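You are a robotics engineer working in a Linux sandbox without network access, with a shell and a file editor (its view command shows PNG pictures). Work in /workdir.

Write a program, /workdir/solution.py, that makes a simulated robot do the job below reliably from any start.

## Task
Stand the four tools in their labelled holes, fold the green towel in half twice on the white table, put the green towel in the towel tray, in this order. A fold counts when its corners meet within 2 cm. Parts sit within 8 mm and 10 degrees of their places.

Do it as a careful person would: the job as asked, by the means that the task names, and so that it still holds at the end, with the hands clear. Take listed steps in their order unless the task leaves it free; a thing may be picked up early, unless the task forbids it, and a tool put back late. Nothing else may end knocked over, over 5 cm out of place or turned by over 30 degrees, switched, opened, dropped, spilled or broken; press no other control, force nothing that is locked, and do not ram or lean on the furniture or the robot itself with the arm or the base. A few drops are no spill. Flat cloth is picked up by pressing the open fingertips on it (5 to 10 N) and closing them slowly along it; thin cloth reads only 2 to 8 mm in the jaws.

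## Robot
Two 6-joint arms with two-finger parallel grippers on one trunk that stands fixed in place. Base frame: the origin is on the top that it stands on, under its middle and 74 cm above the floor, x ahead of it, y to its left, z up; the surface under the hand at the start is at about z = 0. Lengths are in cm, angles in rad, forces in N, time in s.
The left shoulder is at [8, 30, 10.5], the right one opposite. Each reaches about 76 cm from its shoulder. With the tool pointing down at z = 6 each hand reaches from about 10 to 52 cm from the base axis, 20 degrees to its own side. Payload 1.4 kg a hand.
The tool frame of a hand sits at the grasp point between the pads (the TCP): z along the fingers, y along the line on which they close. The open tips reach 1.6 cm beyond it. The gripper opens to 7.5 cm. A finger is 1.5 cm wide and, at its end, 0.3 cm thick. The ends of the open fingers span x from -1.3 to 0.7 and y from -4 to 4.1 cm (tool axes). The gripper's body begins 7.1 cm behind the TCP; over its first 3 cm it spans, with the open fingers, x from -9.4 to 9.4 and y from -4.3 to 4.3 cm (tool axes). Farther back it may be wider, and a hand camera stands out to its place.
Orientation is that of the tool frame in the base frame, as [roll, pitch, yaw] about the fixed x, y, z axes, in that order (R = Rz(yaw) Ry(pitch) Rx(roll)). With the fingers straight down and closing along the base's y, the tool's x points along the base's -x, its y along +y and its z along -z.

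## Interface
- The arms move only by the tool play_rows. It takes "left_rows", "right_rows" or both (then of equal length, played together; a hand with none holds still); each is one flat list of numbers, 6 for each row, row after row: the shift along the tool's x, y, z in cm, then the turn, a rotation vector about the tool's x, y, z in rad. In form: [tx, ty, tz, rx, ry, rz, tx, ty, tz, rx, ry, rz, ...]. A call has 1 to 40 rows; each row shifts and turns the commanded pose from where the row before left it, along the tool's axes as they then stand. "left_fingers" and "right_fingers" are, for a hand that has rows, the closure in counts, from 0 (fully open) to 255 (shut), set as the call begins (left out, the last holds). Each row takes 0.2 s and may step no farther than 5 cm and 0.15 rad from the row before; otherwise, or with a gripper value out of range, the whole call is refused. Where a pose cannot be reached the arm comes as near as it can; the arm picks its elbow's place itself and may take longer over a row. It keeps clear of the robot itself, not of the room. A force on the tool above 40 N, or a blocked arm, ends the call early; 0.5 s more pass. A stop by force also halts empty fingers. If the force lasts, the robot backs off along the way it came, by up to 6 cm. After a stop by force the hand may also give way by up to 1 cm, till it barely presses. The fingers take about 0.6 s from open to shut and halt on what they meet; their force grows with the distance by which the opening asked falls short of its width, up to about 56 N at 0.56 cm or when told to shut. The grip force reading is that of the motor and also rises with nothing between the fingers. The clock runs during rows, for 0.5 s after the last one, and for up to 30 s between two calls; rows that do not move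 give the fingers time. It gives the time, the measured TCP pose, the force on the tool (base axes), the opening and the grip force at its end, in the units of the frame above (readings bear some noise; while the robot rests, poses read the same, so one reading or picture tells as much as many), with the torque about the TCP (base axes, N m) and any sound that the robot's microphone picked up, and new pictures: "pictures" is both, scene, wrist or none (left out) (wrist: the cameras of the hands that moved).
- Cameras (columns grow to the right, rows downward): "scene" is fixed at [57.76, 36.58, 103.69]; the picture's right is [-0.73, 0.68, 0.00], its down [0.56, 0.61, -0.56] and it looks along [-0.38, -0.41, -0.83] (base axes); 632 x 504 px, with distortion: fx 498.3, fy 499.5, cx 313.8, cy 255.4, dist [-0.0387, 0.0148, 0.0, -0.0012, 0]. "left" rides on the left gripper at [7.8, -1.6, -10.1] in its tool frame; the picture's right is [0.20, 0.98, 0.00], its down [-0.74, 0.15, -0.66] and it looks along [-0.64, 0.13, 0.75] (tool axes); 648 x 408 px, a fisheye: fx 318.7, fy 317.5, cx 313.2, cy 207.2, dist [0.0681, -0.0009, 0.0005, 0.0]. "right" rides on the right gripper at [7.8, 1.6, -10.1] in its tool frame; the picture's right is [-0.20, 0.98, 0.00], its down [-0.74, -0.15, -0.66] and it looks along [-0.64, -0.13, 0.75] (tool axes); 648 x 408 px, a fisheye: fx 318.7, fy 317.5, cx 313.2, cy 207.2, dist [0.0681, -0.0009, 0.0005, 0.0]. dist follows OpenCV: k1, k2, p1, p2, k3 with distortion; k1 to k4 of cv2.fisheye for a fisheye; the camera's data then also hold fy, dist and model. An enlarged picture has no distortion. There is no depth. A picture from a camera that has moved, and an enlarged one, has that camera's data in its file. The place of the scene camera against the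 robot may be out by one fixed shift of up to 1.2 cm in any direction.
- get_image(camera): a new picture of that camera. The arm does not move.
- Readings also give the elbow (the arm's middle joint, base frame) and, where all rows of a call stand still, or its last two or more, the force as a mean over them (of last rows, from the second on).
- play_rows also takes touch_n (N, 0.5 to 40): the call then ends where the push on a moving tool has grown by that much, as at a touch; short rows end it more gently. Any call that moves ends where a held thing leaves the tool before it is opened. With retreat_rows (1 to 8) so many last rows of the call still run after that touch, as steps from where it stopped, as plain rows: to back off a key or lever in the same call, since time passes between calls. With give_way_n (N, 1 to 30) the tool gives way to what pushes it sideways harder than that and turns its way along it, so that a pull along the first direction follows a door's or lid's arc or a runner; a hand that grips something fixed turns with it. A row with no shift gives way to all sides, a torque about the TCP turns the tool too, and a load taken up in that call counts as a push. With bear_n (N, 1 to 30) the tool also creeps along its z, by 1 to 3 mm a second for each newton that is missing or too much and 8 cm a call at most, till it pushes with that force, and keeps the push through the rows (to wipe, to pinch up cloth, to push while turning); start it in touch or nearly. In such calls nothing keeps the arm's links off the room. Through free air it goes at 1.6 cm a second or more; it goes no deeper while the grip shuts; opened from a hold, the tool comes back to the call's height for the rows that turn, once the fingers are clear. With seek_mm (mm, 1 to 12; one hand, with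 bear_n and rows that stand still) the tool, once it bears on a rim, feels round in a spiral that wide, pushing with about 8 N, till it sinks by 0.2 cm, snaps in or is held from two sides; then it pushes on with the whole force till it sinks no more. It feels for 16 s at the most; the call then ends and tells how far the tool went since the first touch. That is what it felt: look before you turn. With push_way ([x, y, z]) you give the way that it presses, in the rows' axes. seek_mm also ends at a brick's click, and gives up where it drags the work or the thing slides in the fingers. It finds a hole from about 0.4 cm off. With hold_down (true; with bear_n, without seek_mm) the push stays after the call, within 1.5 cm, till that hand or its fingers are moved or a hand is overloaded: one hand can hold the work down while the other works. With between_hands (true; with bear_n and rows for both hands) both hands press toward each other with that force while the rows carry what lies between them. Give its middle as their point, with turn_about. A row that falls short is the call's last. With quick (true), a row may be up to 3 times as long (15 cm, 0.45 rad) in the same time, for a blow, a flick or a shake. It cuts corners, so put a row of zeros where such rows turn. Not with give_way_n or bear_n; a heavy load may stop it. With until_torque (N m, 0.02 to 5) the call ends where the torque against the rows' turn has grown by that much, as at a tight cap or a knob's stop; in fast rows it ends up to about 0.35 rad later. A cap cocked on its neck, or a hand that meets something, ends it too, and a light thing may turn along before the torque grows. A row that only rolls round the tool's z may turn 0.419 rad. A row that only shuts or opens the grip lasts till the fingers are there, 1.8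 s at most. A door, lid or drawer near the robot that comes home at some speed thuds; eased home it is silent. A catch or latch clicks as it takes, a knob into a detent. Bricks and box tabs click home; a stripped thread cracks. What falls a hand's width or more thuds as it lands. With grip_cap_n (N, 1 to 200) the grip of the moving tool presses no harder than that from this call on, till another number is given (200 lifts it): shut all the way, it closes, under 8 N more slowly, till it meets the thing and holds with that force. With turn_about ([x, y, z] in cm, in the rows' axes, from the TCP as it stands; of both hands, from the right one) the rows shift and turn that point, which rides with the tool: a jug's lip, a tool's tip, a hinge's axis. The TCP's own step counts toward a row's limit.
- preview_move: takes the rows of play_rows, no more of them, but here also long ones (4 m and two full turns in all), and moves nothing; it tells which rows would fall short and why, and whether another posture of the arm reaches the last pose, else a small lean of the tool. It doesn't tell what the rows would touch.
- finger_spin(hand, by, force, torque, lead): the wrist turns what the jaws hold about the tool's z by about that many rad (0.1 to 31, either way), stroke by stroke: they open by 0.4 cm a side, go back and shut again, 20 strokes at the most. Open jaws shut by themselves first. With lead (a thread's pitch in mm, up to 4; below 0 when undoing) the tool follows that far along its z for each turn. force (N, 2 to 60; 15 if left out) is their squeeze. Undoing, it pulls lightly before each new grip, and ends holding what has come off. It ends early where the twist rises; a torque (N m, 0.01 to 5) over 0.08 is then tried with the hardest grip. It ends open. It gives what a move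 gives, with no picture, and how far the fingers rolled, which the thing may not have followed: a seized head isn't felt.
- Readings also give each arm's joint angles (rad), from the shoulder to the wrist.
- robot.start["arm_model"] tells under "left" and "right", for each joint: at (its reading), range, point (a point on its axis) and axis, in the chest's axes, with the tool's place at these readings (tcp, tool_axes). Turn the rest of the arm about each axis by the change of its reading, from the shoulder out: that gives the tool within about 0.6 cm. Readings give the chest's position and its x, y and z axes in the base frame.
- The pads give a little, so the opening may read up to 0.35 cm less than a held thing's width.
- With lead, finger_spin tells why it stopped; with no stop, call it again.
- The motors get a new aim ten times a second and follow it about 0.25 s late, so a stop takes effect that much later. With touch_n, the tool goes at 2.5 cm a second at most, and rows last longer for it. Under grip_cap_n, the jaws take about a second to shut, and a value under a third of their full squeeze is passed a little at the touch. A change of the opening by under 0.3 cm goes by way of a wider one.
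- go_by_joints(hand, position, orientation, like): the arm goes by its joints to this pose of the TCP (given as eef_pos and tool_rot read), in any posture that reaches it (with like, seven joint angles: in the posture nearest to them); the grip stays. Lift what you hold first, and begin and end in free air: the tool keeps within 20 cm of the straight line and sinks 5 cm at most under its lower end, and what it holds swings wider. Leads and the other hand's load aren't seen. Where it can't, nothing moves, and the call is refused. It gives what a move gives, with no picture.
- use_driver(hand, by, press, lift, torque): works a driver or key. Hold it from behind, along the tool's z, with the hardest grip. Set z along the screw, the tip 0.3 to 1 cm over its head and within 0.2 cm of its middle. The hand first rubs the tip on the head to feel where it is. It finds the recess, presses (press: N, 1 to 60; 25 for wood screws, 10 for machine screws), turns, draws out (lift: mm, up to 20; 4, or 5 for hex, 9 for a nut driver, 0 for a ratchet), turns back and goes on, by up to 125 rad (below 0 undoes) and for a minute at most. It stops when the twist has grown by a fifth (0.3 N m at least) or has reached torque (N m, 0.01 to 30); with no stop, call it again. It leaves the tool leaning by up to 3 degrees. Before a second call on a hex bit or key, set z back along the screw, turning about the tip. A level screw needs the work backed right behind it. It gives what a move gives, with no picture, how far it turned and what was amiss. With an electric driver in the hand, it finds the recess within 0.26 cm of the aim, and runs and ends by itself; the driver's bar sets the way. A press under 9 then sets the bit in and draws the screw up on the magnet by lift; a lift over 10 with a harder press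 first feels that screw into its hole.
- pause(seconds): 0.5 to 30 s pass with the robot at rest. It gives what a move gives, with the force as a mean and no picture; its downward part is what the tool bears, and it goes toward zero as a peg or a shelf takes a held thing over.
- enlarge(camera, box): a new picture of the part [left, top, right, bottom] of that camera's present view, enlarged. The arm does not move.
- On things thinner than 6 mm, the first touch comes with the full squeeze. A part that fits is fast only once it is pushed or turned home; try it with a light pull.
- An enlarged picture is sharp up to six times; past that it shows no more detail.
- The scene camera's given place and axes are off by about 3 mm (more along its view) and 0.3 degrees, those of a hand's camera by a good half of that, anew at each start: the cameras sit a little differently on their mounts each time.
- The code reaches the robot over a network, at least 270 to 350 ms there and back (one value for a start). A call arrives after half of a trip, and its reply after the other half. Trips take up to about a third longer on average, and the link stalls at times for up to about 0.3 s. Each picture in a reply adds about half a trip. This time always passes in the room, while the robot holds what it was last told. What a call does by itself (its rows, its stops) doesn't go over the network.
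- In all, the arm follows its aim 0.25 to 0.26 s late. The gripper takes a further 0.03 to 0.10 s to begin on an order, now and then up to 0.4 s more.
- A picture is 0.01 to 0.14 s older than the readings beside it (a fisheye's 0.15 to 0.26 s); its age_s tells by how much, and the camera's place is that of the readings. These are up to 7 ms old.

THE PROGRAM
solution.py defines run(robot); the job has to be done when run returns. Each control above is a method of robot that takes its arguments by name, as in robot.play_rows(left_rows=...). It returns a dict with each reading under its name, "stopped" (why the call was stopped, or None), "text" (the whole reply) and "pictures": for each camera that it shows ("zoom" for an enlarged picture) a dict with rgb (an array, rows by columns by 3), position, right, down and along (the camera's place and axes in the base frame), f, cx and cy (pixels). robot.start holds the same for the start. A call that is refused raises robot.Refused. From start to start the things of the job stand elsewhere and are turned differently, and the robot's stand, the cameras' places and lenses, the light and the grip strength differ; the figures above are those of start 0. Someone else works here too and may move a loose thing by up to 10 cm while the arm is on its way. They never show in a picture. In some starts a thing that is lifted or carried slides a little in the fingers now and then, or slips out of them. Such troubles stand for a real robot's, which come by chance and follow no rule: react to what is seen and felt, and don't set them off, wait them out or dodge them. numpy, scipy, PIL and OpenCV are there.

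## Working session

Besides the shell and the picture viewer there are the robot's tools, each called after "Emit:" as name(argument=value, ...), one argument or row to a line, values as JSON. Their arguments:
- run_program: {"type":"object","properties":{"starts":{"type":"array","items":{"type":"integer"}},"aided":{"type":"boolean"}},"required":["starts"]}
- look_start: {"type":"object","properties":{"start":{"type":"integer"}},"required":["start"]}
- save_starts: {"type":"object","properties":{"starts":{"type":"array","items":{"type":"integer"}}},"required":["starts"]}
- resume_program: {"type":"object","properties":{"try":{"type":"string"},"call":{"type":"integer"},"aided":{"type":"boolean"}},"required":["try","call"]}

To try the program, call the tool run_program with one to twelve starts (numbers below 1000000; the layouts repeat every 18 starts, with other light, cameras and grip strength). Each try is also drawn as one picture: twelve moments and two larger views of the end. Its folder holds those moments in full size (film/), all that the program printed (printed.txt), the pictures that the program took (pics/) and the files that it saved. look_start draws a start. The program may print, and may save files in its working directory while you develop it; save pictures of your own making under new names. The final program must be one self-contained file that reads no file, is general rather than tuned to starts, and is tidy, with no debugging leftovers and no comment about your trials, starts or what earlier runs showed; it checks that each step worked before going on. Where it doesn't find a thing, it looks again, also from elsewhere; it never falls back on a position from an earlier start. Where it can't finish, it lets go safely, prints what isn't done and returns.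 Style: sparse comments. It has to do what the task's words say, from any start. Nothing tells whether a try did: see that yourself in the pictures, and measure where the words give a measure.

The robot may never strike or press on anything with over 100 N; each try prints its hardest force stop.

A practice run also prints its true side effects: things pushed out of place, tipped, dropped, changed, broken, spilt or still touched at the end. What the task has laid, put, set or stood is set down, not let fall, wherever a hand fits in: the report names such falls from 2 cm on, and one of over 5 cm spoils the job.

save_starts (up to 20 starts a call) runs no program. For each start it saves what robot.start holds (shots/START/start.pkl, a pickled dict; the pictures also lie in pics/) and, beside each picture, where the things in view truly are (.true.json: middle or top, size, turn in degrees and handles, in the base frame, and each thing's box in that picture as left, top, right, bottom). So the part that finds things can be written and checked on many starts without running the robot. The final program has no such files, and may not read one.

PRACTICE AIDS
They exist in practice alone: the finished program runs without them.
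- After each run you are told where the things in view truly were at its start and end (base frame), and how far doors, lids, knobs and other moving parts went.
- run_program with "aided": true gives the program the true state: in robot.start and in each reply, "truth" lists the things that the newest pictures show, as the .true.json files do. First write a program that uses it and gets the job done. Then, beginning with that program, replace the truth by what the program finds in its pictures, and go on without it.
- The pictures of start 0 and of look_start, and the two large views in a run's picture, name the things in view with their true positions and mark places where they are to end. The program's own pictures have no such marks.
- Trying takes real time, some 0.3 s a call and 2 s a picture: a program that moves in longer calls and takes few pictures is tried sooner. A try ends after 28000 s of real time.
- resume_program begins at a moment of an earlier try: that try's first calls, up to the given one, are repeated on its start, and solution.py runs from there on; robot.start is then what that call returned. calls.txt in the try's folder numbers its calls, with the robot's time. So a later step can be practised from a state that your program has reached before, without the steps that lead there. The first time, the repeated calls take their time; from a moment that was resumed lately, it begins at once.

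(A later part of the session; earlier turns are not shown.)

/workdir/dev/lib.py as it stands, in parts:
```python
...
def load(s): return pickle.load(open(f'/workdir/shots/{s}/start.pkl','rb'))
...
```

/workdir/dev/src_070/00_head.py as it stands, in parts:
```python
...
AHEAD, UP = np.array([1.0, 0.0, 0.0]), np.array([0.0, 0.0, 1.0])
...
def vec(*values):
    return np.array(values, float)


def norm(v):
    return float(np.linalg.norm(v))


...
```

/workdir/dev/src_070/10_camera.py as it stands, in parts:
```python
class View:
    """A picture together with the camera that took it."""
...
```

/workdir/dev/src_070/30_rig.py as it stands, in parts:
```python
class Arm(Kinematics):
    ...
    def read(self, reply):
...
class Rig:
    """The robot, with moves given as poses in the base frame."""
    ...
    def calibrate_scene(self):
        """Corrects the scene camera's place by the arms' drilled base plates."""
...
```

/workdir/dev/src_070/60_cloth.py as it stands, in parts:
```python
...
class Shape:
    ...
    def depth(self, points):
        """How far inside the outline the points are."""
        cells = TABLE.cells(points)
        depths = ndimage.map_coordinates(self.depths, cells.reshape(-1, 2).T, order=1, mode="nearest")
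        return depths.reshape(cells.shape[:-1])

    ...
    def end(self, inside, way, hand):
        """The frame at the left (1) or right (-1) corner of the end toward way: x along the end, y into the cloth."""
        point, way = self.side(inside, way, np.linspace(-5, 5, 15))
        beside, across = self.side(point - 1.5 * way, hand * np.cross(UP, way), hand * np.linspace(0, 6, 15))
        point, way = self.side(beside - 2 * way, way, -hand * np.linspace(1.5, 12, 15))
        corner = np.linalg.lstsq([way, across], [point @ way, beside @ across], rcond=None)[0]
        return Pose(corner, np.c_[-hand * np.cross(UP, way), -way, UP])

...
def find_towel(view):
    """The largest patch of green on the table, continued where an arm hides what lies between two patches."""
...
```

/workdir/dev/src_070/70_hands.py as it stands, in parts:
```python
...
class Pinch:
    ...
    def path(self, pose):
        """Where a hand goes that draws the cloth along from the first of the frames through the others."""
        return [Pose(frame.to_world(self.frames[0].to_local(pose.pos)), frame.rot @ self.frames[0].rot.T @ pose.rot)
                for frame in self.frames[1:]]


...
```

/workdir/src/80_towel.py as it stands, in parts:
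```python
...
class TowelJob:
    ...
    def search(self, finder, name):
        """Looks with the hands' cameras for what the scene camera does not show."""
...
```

View /workdir/v/m.png

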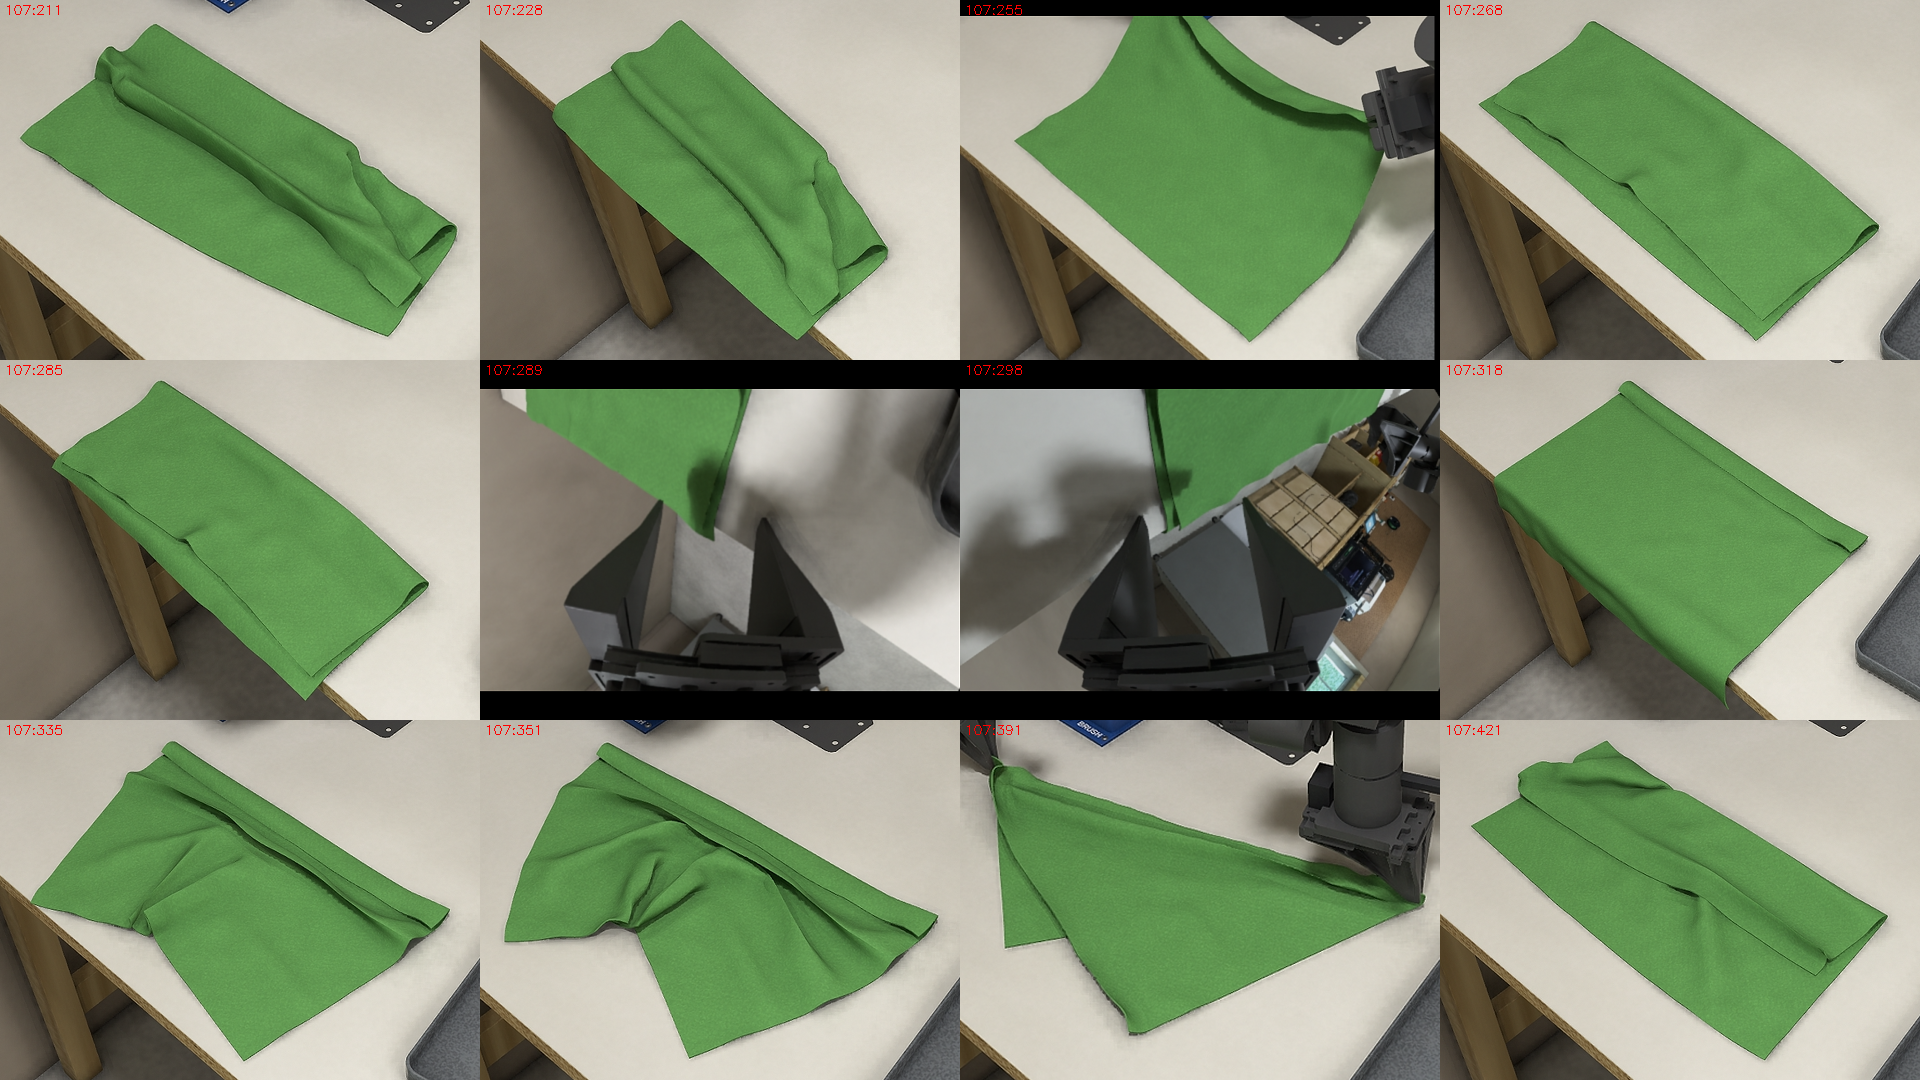

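```bash
cd /workdir && python3 dev/pm.py 5 384 70_109 257 270 307 334 347 403 428 436 728 741 782 801 70_110 262 275 314 341 350 363 631 643 681 707 720 737 772; python3 dev/c5.py '06[89]' | cut -c1-220
```

```text
068 72 W L x [ 0.7  0.6  0.4  1.2  1.5  1.5 -0.2  0.2  0. ] out [-0.6  3.3  3.4  2.7  1.9  2.8 -0.1 -0.2  0. ]
068 72 W R x [ 0.2  0.1  0.1  0.4  0.4  0.4 -0.1  0.1 -0.1] out [-0.2  2.   2.1  2.5  1.5  2.3 -0.1  0.3 -0. ]
068 72 s R x [ 0.1  1.7  1.3  1.8  1.7  1.9 -0.3  0.   0.2] out [-0.5  2.4  2.6  2.1  1.2  2.4 -0.2  0.2 -0.1]
068 73 W L x [-1.2  1.1  0.9 -0.1 -0.2 -0.7 -0.2 -0.6  0. ] out [-0.7  3.1  3.2  2.8  1.9  2.2  0.2 -0.1  0. ]
068 73 W R x [ 0.1  0.2  0.2 -0.1  0.3  0.2 -0.2 -0.3  0. ] out [-0.2  1.7  1.9  1.9  1.5  2.1  0.4  0.8 -0. ]
068 76 W R x [-0.3 -0.2 -0.2 -0.5 -0.8 -0.4 -0.3 -0.1  0. ] out [-0.1  1.6  2.1  1.8  1.2  1.9  0.1 -0.1 -0. ]
068 76 s R x [ 0.   0.9  0.8  0.5  0.6  1.5 -0.3 -0.1  0.5] out [-0.4  2.4  2.9  2.5  1.6  1.7 -0.   0.  -0.9]
068 79 W L x [ 0.5  0.3  0.2  0.   0.2  0.2 -0.1 -0.6  0. ] out [-0.6  3.   3.   3.   2.2  2.7  0.   0.2  0.1]
068 79 W R x [-0.4  0.4  0.4  0.2 -0.2  0.5 -0.3 -0.   0.2] out [-0.   2.5  2.8  2.5  1.5  2.7  0.2  0.1 -0. ]
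068 79 s R x [ 0.9 -0.3 -0.4 -0.7  0.2  0.4 -0.1 -0.2  0.1] out [-1.2  2.7  3.   2.3  1.2  1.8 -0.2 -0.2 -0. ]
068 80 W L x [-0.7  0.9  0.8  0.   0.5 -0.3 -0.4 -0.6 -0.1] out [-0.2  2.8  2.9  2.4  1.8  2.7  0.2  0.2  0. ]
068 80 W R x [-0.6  0.8  0.7  0.3  0.3  1.  -0.2  0.5  0.2] out [ 0.1  1.8  2.1  1.6  0.9  1.8  0.2 -0.2 -0. ]
068 80 s R x [ 0.1  1.   0.6  0.9  0.7  1.3 -0.2 -0.1  0.5] out [-0.3  2.6  2.9  2.4  1.6  2.1  0.1 -0.1 -0.4]
068 82 W L x [-0.1  0.  -0.1 -0.4 -0.1  0.2 -0.1  0.3  0. ] out [-0.4  2.3  2.4  2.3  1.8  2.2  0.   0.2  0. ]
068 82 W R x [-0.4  0.3  0.3 -0.6 -0.9 -0.2 -0.2 -0.3  0. ] out [ 0.1  2.2  2.5  2.1  1.4  2.2  0.2 -0.2 -0. ]
069 100 W L x [ 0.   0.4  0.4  0.4  0.7  0.7 -0.1  0.1  0.1] out [-0.4  2.6  2.6  2.3  1.7  2.1  0.4  0.3  0. ]
069 100 W R x [-0.2 -0.  -0.  -0.1 -0.2  0.2 -0.3  0.1  0. ] out [-0.2  2.6  2.8  2.7  2.   2.8  0.5  0.7 -0. ]
069 100 s R x [ 0.3  0.4  0.3  0.4  1.2  1.1 -0.3  0.2 -0. ] out [ 0.   2.2  2.4  2.4  1.1  1.7  0.6 -0.1  0.1]
069 84 W L x [-0.1 -0.  -0.1 -0.5 -0.1  0.4 -0.3  0.2  0.1] out [-0.4  2.5  2.6  2.4  1.9  2.5 -0.1  0.2  0. ]
069 84 W R x [ 0.   1.   1.   0.4  0.   0.5 -0.1 -0.6  0. ] out [-0.1  1.7  1.8  1.7  0.8  1.9 -0.1  0.  -0. ]
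069 84 s R x [ 0.4  0.5  0.5  0.2  0.4  0.9 -0.2 -0.3  0.1] out [-0.3  2.3  2.8  2.4  1.6  2.2  0.3 -0.1 -0. ]
069 86 W L x [-0.1  1.1  0.8  0.8  0.8  0.9 -0.3 -0.3  0.2] out [ 0.   2.3  2.5  2.6  2.1  2.4  0.2  0.2  0. ]
069 86 W R x [-0.2  0.9  0.8  0.5  0.5  1.2 -0.2  0.1  0.2] out [-0.1  2.3  2.5  2.3  1.5  2.2  0.4  0.   0.1]
069 86 s R x [-0.2  0.6  0.6  0.2  0.5  0.5 -0.1  0.   0. ] out [ 0.2  2.8  3.2  2.6  1.7  2.7  0.3 -0.4 -0. ]
069 87 W R x [ 0.1  0.4  0.2  0.6 -0.6  0.8 -0.2  0.2  0. ] out [-0.4  1.7  1.9  2.1  0.9  2.7 -1.6 -0.4 -0. ]
069 87 s R x [ 0.3  0.2 -0.2  0.1  0.3  0.8 -0.3  0.   0.4] out [-0.4  2.4  3.   2.4  1.6  2.   0.1  0.1 -0.6]
069 88 W L x [ 0.7  0.6  0.5  0.3  0.8  0.9 -0.2 -0.8  0.3] out [-0.7  3.   3.   3.1  2.3  2.6  0.2 -0.   0.5]
069 88 W R x [-0.8  0.2  0.1 -0.1 -0.3  0.1 -0.2  0.6  0.1] out [ 0.1  2.5  2.7  2.4  1.3  2.7  0.3  0.1  0.1]
069 88 s R x [ 0.3  0.6  0.2  0.1  0.3  1.3 -0.2 -0.1  0.7] out [-0.6  2.5  2.9  1.8  1.   0.3  0.8 -0.2 -1.1]
069 89 W L x [-0.3  1.2  0.7  0.8  0.9  0.7 -0.2  0.1  0. ] out [-0.8  3.4  3.6  3.   2.5  2.8  0.   0.   0. ]
069 89 W R x [ 0.5  0.9  0.9  0.7  1.   1.2 -0.3 -0.5  0. ] out [ 0.4  0.7  0.8  1.1  0.2  1.1  0.1 -0.1  0.1]
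069 89 s R x [ 0.2  1.3  0.8  1.2  1.3  1.2 -0.2 -0.4  0.3] out [ 0.5  2.5  2.6  2.6  1.7  2.6  0.2 -0.5  0.2]
069 90 W L x [-0.5  0.9  0.7  0.2  0.5  0.5 -0.3  0.   0. ] out [-0.5  3.1  3.2  3.2  2.   2.6 -0.2 -0.3 -0.1]
069 90 W R x [-0.1  0.9  0.9  0.6  0.4  0.9 -0.  -0.1  0.2] out [-0.   2.   2.1  1.9  1.5  2.4 -0.2  0.1 -0. ]
069 91 W L x [-0.5  1.2  1.   1.   1.2  0.9 -0.3  0.1  0.1] out [ 0.4  2.8  2.9  2.8  2.3  3.1  0.1 -0.   0. ]
069 91 W R x [ 0.   0.9  0.8  0.7  0.8  1.1 -0.2  0.   0.1] out [-0.1  1.4  1.6  1.5  1.   1.3  0.3 -0.   0.1]
069 91 s R x [-0.4  1.   1.   0.6  1.2  1.2 -0.3  0.1  0.4] out [ 0.4  2.7  2.8  2.5  1.6  2.2  0.1 -0.4 -0.5]
069 92 W L x [ 0.3  1.4  1.3  0.8  0.9  0.9 -0.2 -0.9  0. ] out [-0.5  2.6  2.8  2.7  1.7  2.2  0.1 -0.   0.1]
069 92 W R x [-0.1 -0.3 -0.5 -0.6  0.2  0.3 -0.2  0.2  0.4] out [-0.3  2.6  3.2  2.7  1.3  3.   0.4  0.   0.5]
069 92 s R x [-0.1  0.2 -0.2 -0.4 -0.2  0.3 -0.1 -0.1  0.6] out [ 0.7  2.1  2.7  1.8  1.2  1.6  0.5 -0.5 -0.9]
069 93 W L x [ 0.4  0.5  0.5  0.3  0.7  0.8 -0.2 -0.4  0.1] out [ 0.1  2.9  3.1  3.   2.3  2.8  0.1 -0.3  0.1]
069 93 W R x [-0.2  1.4  1.2  1.2  0.8  1.2 -0.2 -0.1  0.1] out [-0.2  2.4  2.5  2.2  0.9  2.1  0.2 -0.1 -0. ]
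069 93 s R x [ 0.3  0.7  0.3  0.4  0.5  0.9 -0.1  0.1  0.1] out [-0.9  2.8  3.3  2.5  1.2  1.7  0.5 -0.2 -0. ]
069 99 W L x [ 0.8  0.6  0.5  0.4  0.6  0.7 -0.2 -0.8  0. ] out [-0.1  2.5  2.6  2.6  1.7  2.2  0.3 -0.   0. ]
069 99 W R x [-0.3  0.3  0.5  0.  -0.1  0.7 -0.1  0.2  0.2] out [ 0.2  2.4  2.7  2.4  1.7  2.8  0.1 -0.2  0.2]
069 99 s R x [ 0.   0.2  0.  -0.2 -0.2  0.  -0.2 -0.2  0. ] out [-0.   2.2  2.5  1.8  1.2  1.8  0.5 -0.2 -0. ]
cols: final err | meas-tipAround | -grip | true-tipAround | true-tipClamped | final-tipLow | hand err | lower meas err | lower moved
1 0 15 x [-0.   0.7  0.6  0.3  0.6  0.6 -0.2 -0.3  0.1] [ 0.6  0.4  0.4  0.5  0.5  0.5  0.1  0.4  0.1] 
      out [-0.4  2.8  2.9  2.7  2.   2.5  0.1  0.   0. ] [ 0.3  0.3  0.3  0.3  0.3  0.3  0.2  0.2  0.1]
1 1 17 x [-0.2  0.5  0.4  0.2  0.1  0.6 -0.2 -0.   0.1] [ 0.3  0.5  0.5  0.5  0.5  0.5  0.1  0.3  0.1] 
      out [-0.1  2.   2.3  2.1  1.2  2.2  0.1  0.1  0.1] [ 0.2  0.5  0.5  0.4  0.4  0.5  0.5  0.3  0.1]
0 1 14 x [ 0.2  0.6  0.4  0.4  0.6  1.  -0.2 -0.1  0.3] [ 0.3  0.5  0.5  0.6  0.5  0.5  0.1  0.2  0.2] 
      out [-0.2  2.5  2.8  2.3  1.4  1.9  0.2 -0.2 -0.3] [ 0.5  0.2  0.3  0.3  0.2  0.6  0.3  0.2  0.4]
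```

View /workdir/v/m.png

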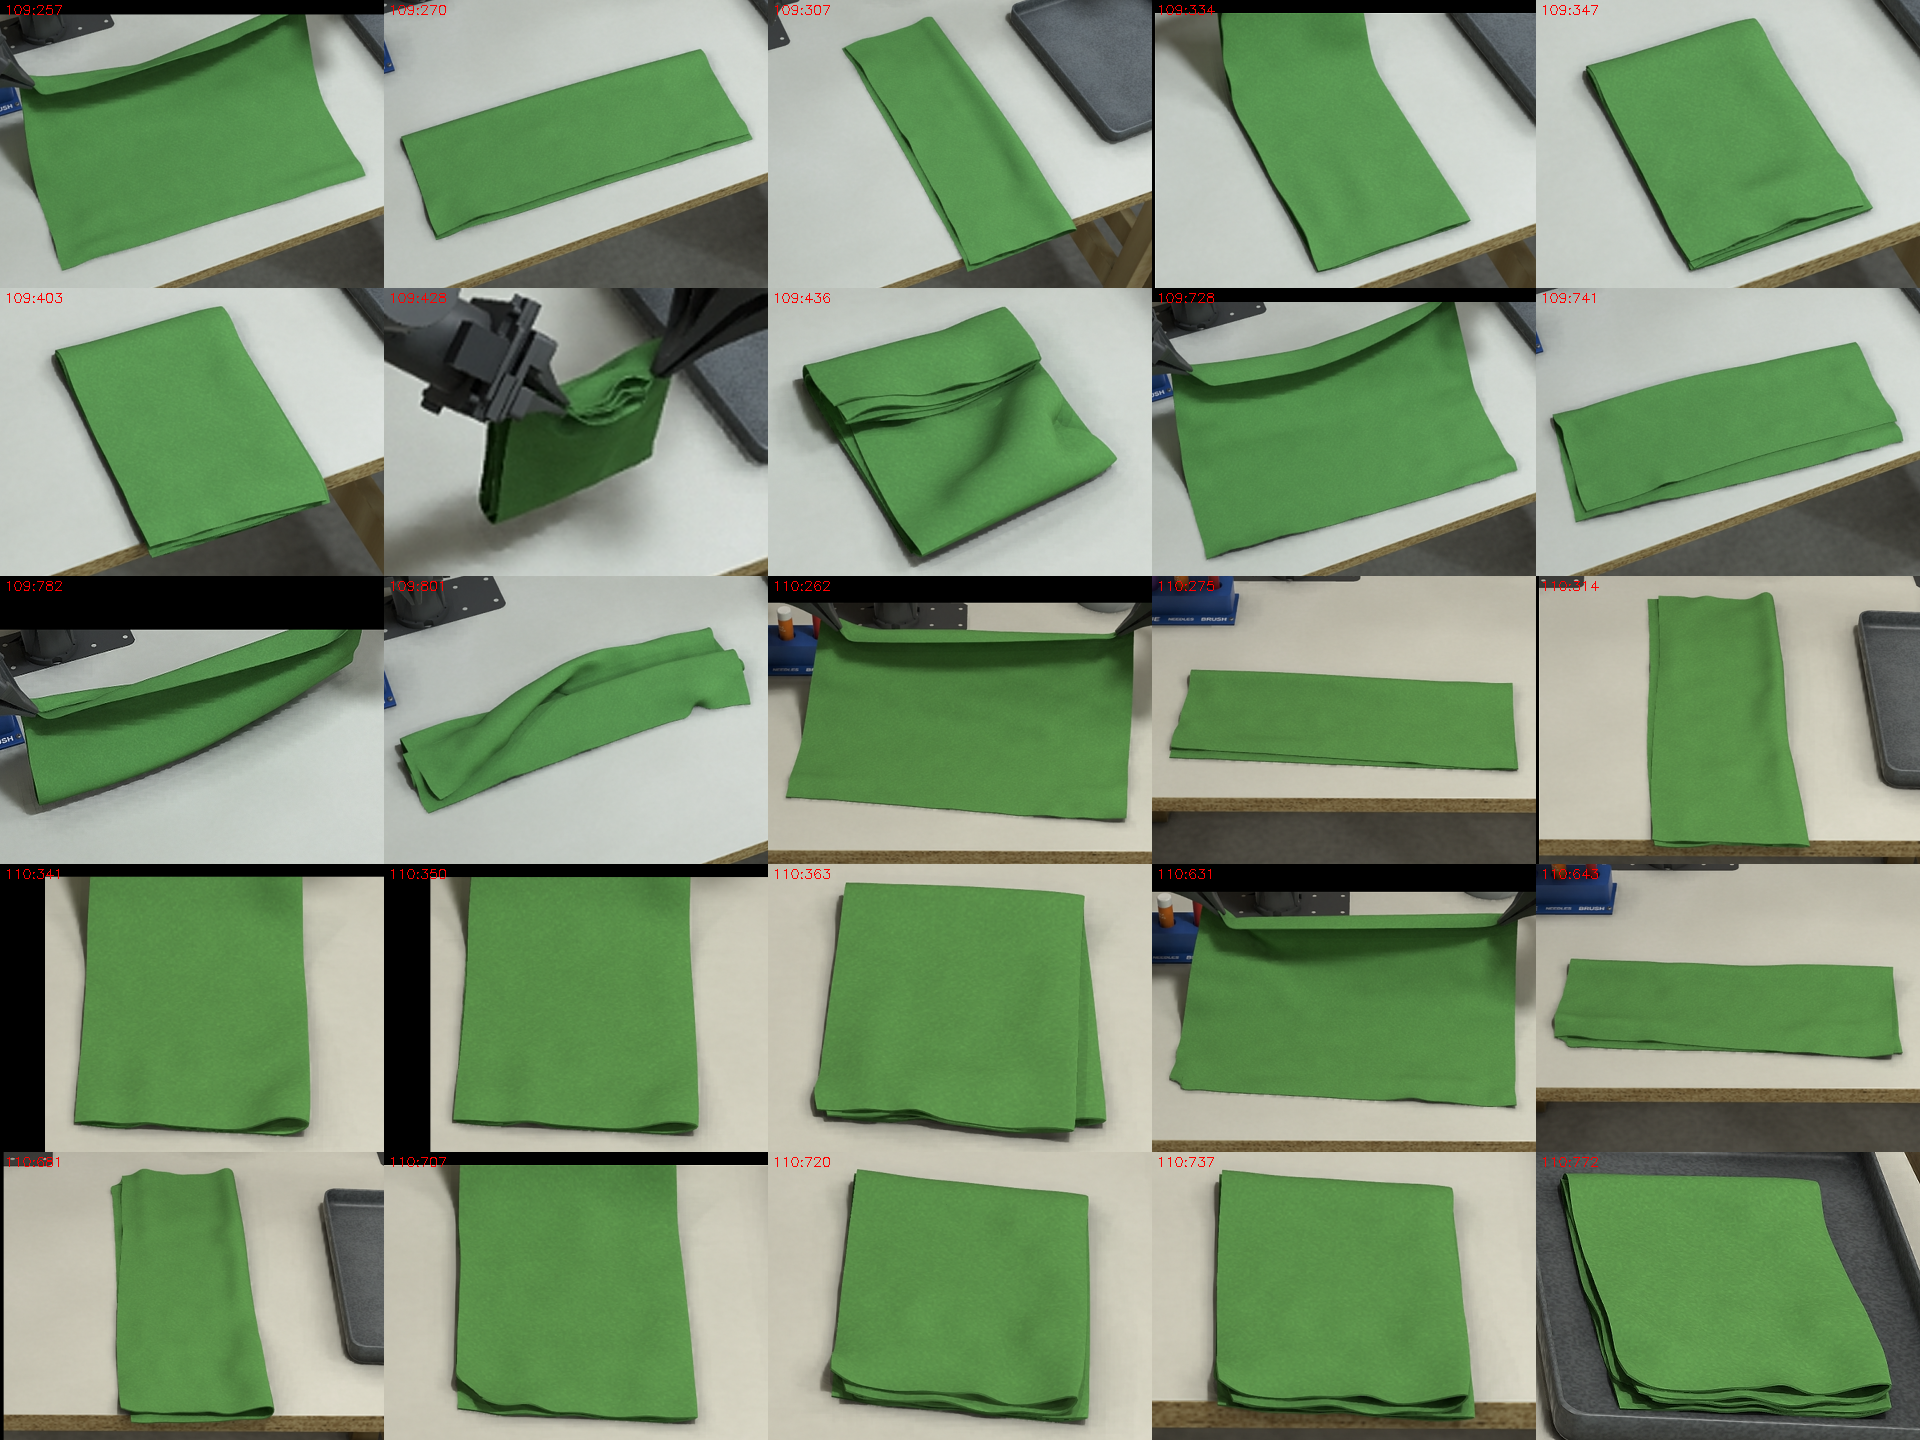

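```bash
cd /workdir && cat > dev/c7.py <<'EOF'
# stagger of the flap (negative: short) at the free end and the held end through fold 2
import glob,re,sys,ast,numpy as np
def C(l):
    m=re.findall(r'\[\[-?[\d.]+, -?[\d.]+, -?[\d.]+\](?:, \[-?[\d.]+, -?[\d.]+, -?[\d.]+\]){3}\]',l)
    return np.array(ast.literal_eval(m[-1])) if m else None
for d in sorted(glob.glob('runs/%s_start*'%sys.argv[1])):
    try: L=open(d+'/notes.txt').read().split('\n')
    except: continue
    st=None; out=[]; flap=None
    for l in L:
        m=re.search(r'== (\w+)',l)
        if m: st=m.group(1); continue
        w=l.split('] ')[1].split(' ')[0] if '] ' in l else ''
        c=C(l)
        if w=='lower' and st=='fold_twice':
            v=np.array(re.findall(r'-?\d+\.\d*',l.split('lower')[1])[:7],float); out.append('(w%.1f a%.1f)'%(np.linalg.norm(v[:2]-v[3:5]),v[6]))
        if w=='end' and st=='fold_twice':
            v=np.array(re.findall(r'-?\d+\.\d*',l.split('end')[1])[:7],float); wd=np.linalg.norm(v[:2]-v[3:5])
        if c is None: continue
        if st=='fold_once' and w=='hanging':
            top=np.argsort(-c[:,2])[:2]; fr,fl=sorted(top,key=lambda k:c[k,1]); br,bl=sorted(set(range(4))-set(top),key=lambda k:c[k,1]); flap=1
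        if st=='fold_once' and w=='patted': out=['F1 R %.1f,%.1f L %.1f,%.1f'%(*(c[fr]-c[br])[:2],*(c[fl]-c[bl])[:2])]
        if flap and st in('fold_twice','put_away') and w in('around','hanging','drawn','patted'):
            out.append('%s %.1f'%(w[0],c[br,1]-c[fr,1])+('/%.1f'%(c[bl,1]-c[fl,1]) if w in('around','patted') else '')+(' w%.1f'%wd if w=='around' and st=='fold_twice' else ''))
    if len(out)>2: print(d[5:].replace('_start','_'),*out)
EOF
python3 dev/c7.py '06[4-9]'; python3 dev/pm.py 3 640 70_101 z-7 70_102 z-7 70_103 z-7 70_104 z-7 70_105 z-7 70_106 z-7 70_108 z-7 70_111 z-7 70_112 z-7; for s in 101 102 103 104 105 106 108 111 112; do echo -n "$s: "; ls runs/070_start$s/pics | grep png | sort -n | sed 's/.png//; s/_scene/s/; s/_zoom/Z/; s/_left/l/; s/_right/r/' | grep -v s | tr '\n' ' ' | tail -c 150; echo; done
```

```text
068_72 F1 R 0.2,0.2 L 0.7,-0.6 a 0.1/0.3 w14.3 h -0.1 d -0.1 (w14.6 a-0.5) h 0.3 d -0.1 (w14.8 a-0.0) p 0.0/2.0
068_76 F1 R -0.3,0.1 L -0.1,-0.1 a -0.4/0.0 w14.5 h 0.8 d 0.4 (w14.9 a0.8) p 0.4/0.1 a 0.4/0.1 h 0.3 p 0.4/0.2
068_79 F1 R -0.4,0.0 L 0.5,-0.6 a -0.6/0.6 w14.5 h 0.5 d 0.5 (w14.9 a-1.1) p 0.2/0.5 a 0.2/0.5 h 0.2 p 0.5/0.3
068_80 F1 R -0.6,-0.1 L -0.7,-0.2 a -0.6/-0.6 w14.5 h -0.6 d 0.0 (w14.7 a0.0) p -0.1/0.0 a 0.0/0.0 h -0.1 p -0.1/0.4
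068_82 F1 R -0.4,-0.1 L -0.1,-0.4 a -0.6/-0.1 w14.8 h -4.6 d -6.5 (w18.3 a2.4) h -6.4 d -6.7 (w18.8 a4.6) p -6.6/-6.0 a -7.0/-4.9 h -5.9 p -6.3/-5.1
069_100 F1 R -0.2,0.2 L 0.0,-0.4 a -0.4/0.0 w14.7 h -0.2 d -0.4 (w14.4 a-1.6) p -0.4/0.1 a -0.4/0.2 h -0.3 p -0.3/0.3
069_84 F1 R 0.0,0.1 L -0.1,-0.4 a -0.1/-0.2 w14.7 h -0.3 d -0.1 (w14.7 a3.9) h -0.4 d -0.1 (w14.7 a3.5) h -0.4 d -0.1 (w14.8 a3.6) p -0.1/0.0 a -0.1/0.0 h -0.1 p 0.1/0.2
069_86 F1 R -0.2,0.1 L -0.1,0.0 a -0.2/-0.1 w14.7 h 0.4 d 0.4 (w14.7 a-1.4) p 0.4/0.0 a 0.3/0.0 h 0.2 p 0.4/0.2
069_87 F1 R 0.1,0.4 L 0.1,-1.3 a -0.1/0.2 w14.0 h 0.7 d 0.2 (w14.8 a-0.3) p 0.2/0.8 a 0.2/0.5 h 0.1 p 0.3/0.7
069_88 F1 R -0.8,-0.1 L 0.7,-0.7 a -0.8/0.8 w15.1 h -0.5 d 0.2 (w14.7 a-0.2) p 0.1/1.0 a 0.1/0.9 h 0.0 p 0.0/1.1
069_89 F1 R 0.5,-0.4 L -0.3,-0.8 a 0.4/-0.2 w14.7 h 0.5 d 0.5 (w14.9 a-1.8) p 0.2/0.5 a 0.2/0.3 h -0.3 p -0.1/0.4
069_91 F1 R 0.0,0.1 L -0.5,0.4 a -0.1/-0.2 w14.5 h 1.5 d 0.9 (w14.8 a-1.4) p 0.9/0.0 a 0.5/-0.1 h 0.3 p 0.4/0.0
069_92 F1 R -0.1,0.3 L 0.3,-0.5 a -0.1/0.2 w15.2 h 0.4 d 0.7 (w14.8 a-3.7) h 0.4 d 0.6 (w14.8 a-3.8) h 0.3 d 0.6 (w14.8 a-3.3) p 0.7/0.5 a 0.6/0.2 h -12.4 p -8.0/0.6
069_93 F1 R -0.2,0.2 L 0.4,0.1 a -0.2/0.4 w14.9 h 0.2 d 0.0 (w14.8 a0.5) p 0.0/0.4 a 0.0/0.4 h -0.1 p 0.1/0.4
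069_99 F1 R -0.3,-0.2 L 0.8,-0.1 a -0.3/0.9 w14.9 h 0.4 d 0.5 (w14.6 a-0.7) p 0.3/0.5 a 0.4/0.4 h 0.2 p 0.4/0.1
101: 110r 121r 129l 131l 134l 143l 145l 148l 162Z 169Z 172l 173r 185l 186r 204Z 221Z 225l 235r 248Z 261Z 280Z 295Z 299l 308r 323Z 336Z 354Z 358l 367r 390Z 
102: 130r 138l 140l 143l 155Z 161Z 164l 165r 176l 177r 193Z 208Z 226Z 243Z 260Z 276Z 280l 289r 303Z 315Z 336Z 354Z 358l 367r 381Z 394Z 414Z 418l 427r 450Z 
103: 126Z 128r 140r 149l 152l 154l 168Z 174Z 177l 178r 187l 188r 204Z 219Z 223l 233r 246Z 259Z 280Z 297Z 315Z 331Z 335l 344r 358Z 371Z 393Z 397l 406r 431Z 
104: 118r 127r 132Z 134r 143r 152l 154l 156l 172Z 179Z 199Z 203l 213r 227Z 240Z 261Z 280Z 284l 294r 308Z 312Z 325Z 341Z 358Z 375Z 394Z 412Z 416l 425r 448Z 
105: 120r 125Z 127r 138r 147l 149l 151l 164Z 171Z 189Z 209Z 226Z 230l 240r 253Z 266Z 285Z 301Z 320Z 340Z 356Z 374Z 378l 387r 401Z 414Z 432Z 436l 445r 468Z 
106: 142l 156Z 163Z 166l 167r 177l 178r 195Z 212Z 228Z 244Z 261Z 278Z 282l 291r 305Z 317Z 336Z 354Z 358l 367r 381Z 386Z 398Z 415Z 433Z 451Z 455l 464r 487Z 
108: 160r 168r 173Z 175r 187r 195l 198l 200l 212Z 218Z 221l 222r 232l 233r 253Z 270Z 274l 284r 297Z 309Z 328Z 344Z 348l 357r 371Z 384Z 402Z 406l 415r 438Z 
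111: 129Z 131r 140r 149l 151l 153l 167Z 174Z 177l 178r 188l 189r 206Z 222Z 226l 236r 249Z 262Z 283Z 302Z 306l 315r 329Z 342Z 361Z 377Z 394Z 398l 407r 430Z 
112: 075Z 078r 080r 088r 095r 100Z 102r 112r 120l 122l 125l 137Z 142l 151l 167Z 185Z 189l 199r 213Z 226Z 245Z 262Z 266l 276r 290Z 303Z 318Z 322l 331r 354Z 
```

```bash
cd /workdir && cat dev/lib.py | head -40; cat > dev/off.py <<'EOF'
exec(open('/workdir/dev/lib.py').read())
import json,glob,os
def note(*a): pass
def pic(run,start,n):
    f=glob.glob('/workdir/runs/%03d_start%d/pics/%03d_*.png'%(run,start,n))[0]
    return View({**json.load(open(f[:-3]+'json')),'rgb':cv2.imread(f)[...,::-1].copy()})
_cal={}
def scene(run,start):
    if (run,start) not in _cal:
        n=sorted(int(os.path.basename(f).split('_')[0]) for f in glob.glob('/workdir/runs/%03d_start%d/pics/*_scene.png'%(run,start)))[1]
        r=Rig.__new__(Rig); A=type('A',(),{}); r.arms=[A(),A()]; r.arms[0].base=vec(6,30,0); r.arms[1].base=vec(6,-30,0)
        r.scene_view=lambda:pic(run,start,n); r.calibrate_scene(); _cal[run,start]=r.scene
    return _cal[run,start]
def zv(run,start,n):
    v=pic(run,start,n); s=scene(run,start); v.pos,v.rot=s.pos,s.rot; return v
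EOF
cat > dev/t1.py <<'EOF'
exec(open('/workdir/dev/off.py').read())
np.set_printoptions(precision=1,suppress=True)
for s,ns in {101:[323],102:[381],103:[358],104:[308,312],105:[401],106:[381,386],107:[537],108:[371],109:[334,1177],110:[341,346,350,707],111:[329],112:[290]}.items():
    for n in ns:
        sh=find_towel(zv(70,s,n)); l,r=(sh.end(vec(38,-6,0),AHEAD,h).pos for h in (1,-1))
        print(s,n,l[:2],r[:2],'w %.1f'%norm(l-r),sh.depth(np.array([l,r])),scene(70,s).pos)
EOF
python3 dev/t1.py; python3 dev/pm.py 3 640 70_101 261 70_102 315 70_103 259 70_104 240 70_105 266 70_106 317 70_108 309 70_111 262 70_112 226
```

```text
import glob,pickle,json,os,sys
_src=''.join(open(f).read() for f in sorted(glob.glob('/workdir/src/*.py')))
exec(compile(_src,'/workdir/dev/_all.py','exec'))
open('/workdir/dev/_all.py','w').write(_src)
np.set_printoptions(precision=2,suppress=True,linewidth=200)
def load(s): return pickle.load(open(f'/workdir/shots/{s}/start.pkl','rb'))
def truth(s,cam='scene'): return {t['name']:t for t in json.load(open(f'/workdir/shots/{s}/pics/000_{cam}.true.json'))['things']}
def pic(path):
    d=json.load(open(path[:-4]+'.json')); d['rgb']=cv2.imread(path)[:,:,::-1].copy(); return d
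def save(name,rgb): cv2.imwrite('/workdir/v/'+name+'.png',rgb[:,:,::-1] if rgb.ndim==3 else rgb)
def tile(ims,cols):
    ims=[i if i.ndim==3 else np.dstack([i]*3) for i in ims]
    h=max(i.shape[0] for i in ims); w=max(i.shape[1] for i in ims)
    ims=[cv2.copyMakeBorder(i,0,h-i.shape[0],0,w-i.shape[1],0) for i in ims]
    while len(ims)%cols: ims.append(np.zeros_like(ims[0]))
    return np.vstack([np.hstack(ims[i:i+cols]) for i in range(0,len(ims),cols)])
def poly(im,px,col=(255,0,0),closed=True,th=1):
    cv2.polylines(im,[np.round(np.clip(px,-3000,3000)*16).astype(np.int32)],closed,col,th,cv2.LINE_AA,4)
def note(*a): print(*a)
def rundir(k): return glob.glob('/workdir/runs/%03d_*'%k)[0] if isinstance(k,int) else '/workdir/runs/%03d_start%d'%k
def readlog(k,decode=True):
    out=[]
    with open(rundir(k)+'/log.pkl','rb') as f:
        while True:
            try: e=pickle.load(f)
            except Exception: break
            if decode:
                for p in e[3]['pictures'].values(): p['rgb']=cv2.imdecode(p['rgb'],1)
            out.append(e)
    return out
def tr(r): return {t['name']:t for t in r.get('truth') or []}
def label(im,s): cv2.putText(im,str(s),(4,16),0,0.55,(255,0,0),2); return im
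def hview(L,n,side='right'):
    v=View(L[n][3]['pictures'][side]); m=n
    while side+'_eef_pos' not in L[m][3]: m-=1
    arm=Arm(side,L[0][3]); arm.read(L[m][3]); o=arm.opening
    v.blind=grown(np.any([v.covered_by(arm.pose.to_world(p)) for p in [finger_points(o,1),finger_points(o,-1),PALM]],0),5)
    return v,arm
def crop(v,pts,draw,scale=3,pad=25,mask=None):
    px=v.project(pts); lo=np.maximum(px.min(0)-pad,0).astype(int); hi=np.minimum(px.max(0)+pad,v.size).astype(int)
101 323 [48.5  2.7] [ 48.5 -12.2] w 14.8 [-0.5 -0.3] [123.8 -22.3 110.1]
102 381 [47.9  2.7] [ 48.  -12.1] w 14.8 [-0.1 -0.1] [107.4  36.8 113.9]
103 358 [47.5  3. ] [ 48.1 -11.6] w 14.7 [-0.  -0.3] [ 62.7  40.5 101.9]
104 308 [49.1 -0.4] [ 48.1 -15.1] w 14.8 [-0.1 -0.2] [ 80.7 -51.3  95.2]
104 312 [47.8  0.5] [ 47.2 -14.3] w 14.8 [-0.1 -0.2] [ 80.7 -51.3  95.2]
105 401 [47.5  2. ] [ 47.5 -12.8] w 14.9 [-0.2 -0.3] [ 96.7 -40.9  82.7]
106 381 [48.3 -0.8] [ 46.9 -15.5] w 14.7 [-0.4 -0.3] [89.2 -5.1 95.5]
106 386 [49.  -0.6] [ 47.7 -15.4] w 14.9 [-0.2 -0.4] [89.2 -5.1 95.5]
107 537 [48.7  0.4] [ 48.6 -15.5] w 15.9 [-0.2 -0.6] [79.5 44.2 82.1]
108 371 [48.8  1. ] [ 48.  -13.5] w 14.5 [-0.1 -0.3] [ 83.8 -47.2  93.9]
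109 334 [48.3  1. ] [ 48.3 -13.8] w 14.8 [-0.1 -0.2] [ 92.8 -44.   87.7]
109 1177 [47.6  3.6] [ 48.5 -12.1] w 15.8 [-0.3 -0.2] [ 92.8 -44.   87.7]
110 341 [48.7 -1.7] [ 47.8 -16.3] w 14.6 [-0.6 -0.2] [137.2 -19.5  90. ]
110 346 [47.8 -1.8] [ 46.8 -16.5] w 14.7 [-0.7 -0.2] [137.2 -19.5  90. ]
110 350 [47.7 -2. ] [ 46.6 -16.7] w 14.8 [-0.7 -0.3] [137.2 -19.5  90. ]
110 707 [48.   0.9] [ 47.  -13.7] w 14.6 [-0.5 -0.3] [137.2 -19.5  90. ]
111 329 [48.   0.3] [ 47.5 -14.3] w 14.6 [-0.  -0.3] [ 56.9  95.7 103.5]
112 290 [47.9  3. ] [ 47.9 -11.8] w 14.8 [-0.4 -0.1] [ 98.4 -41.6  80.3]
```

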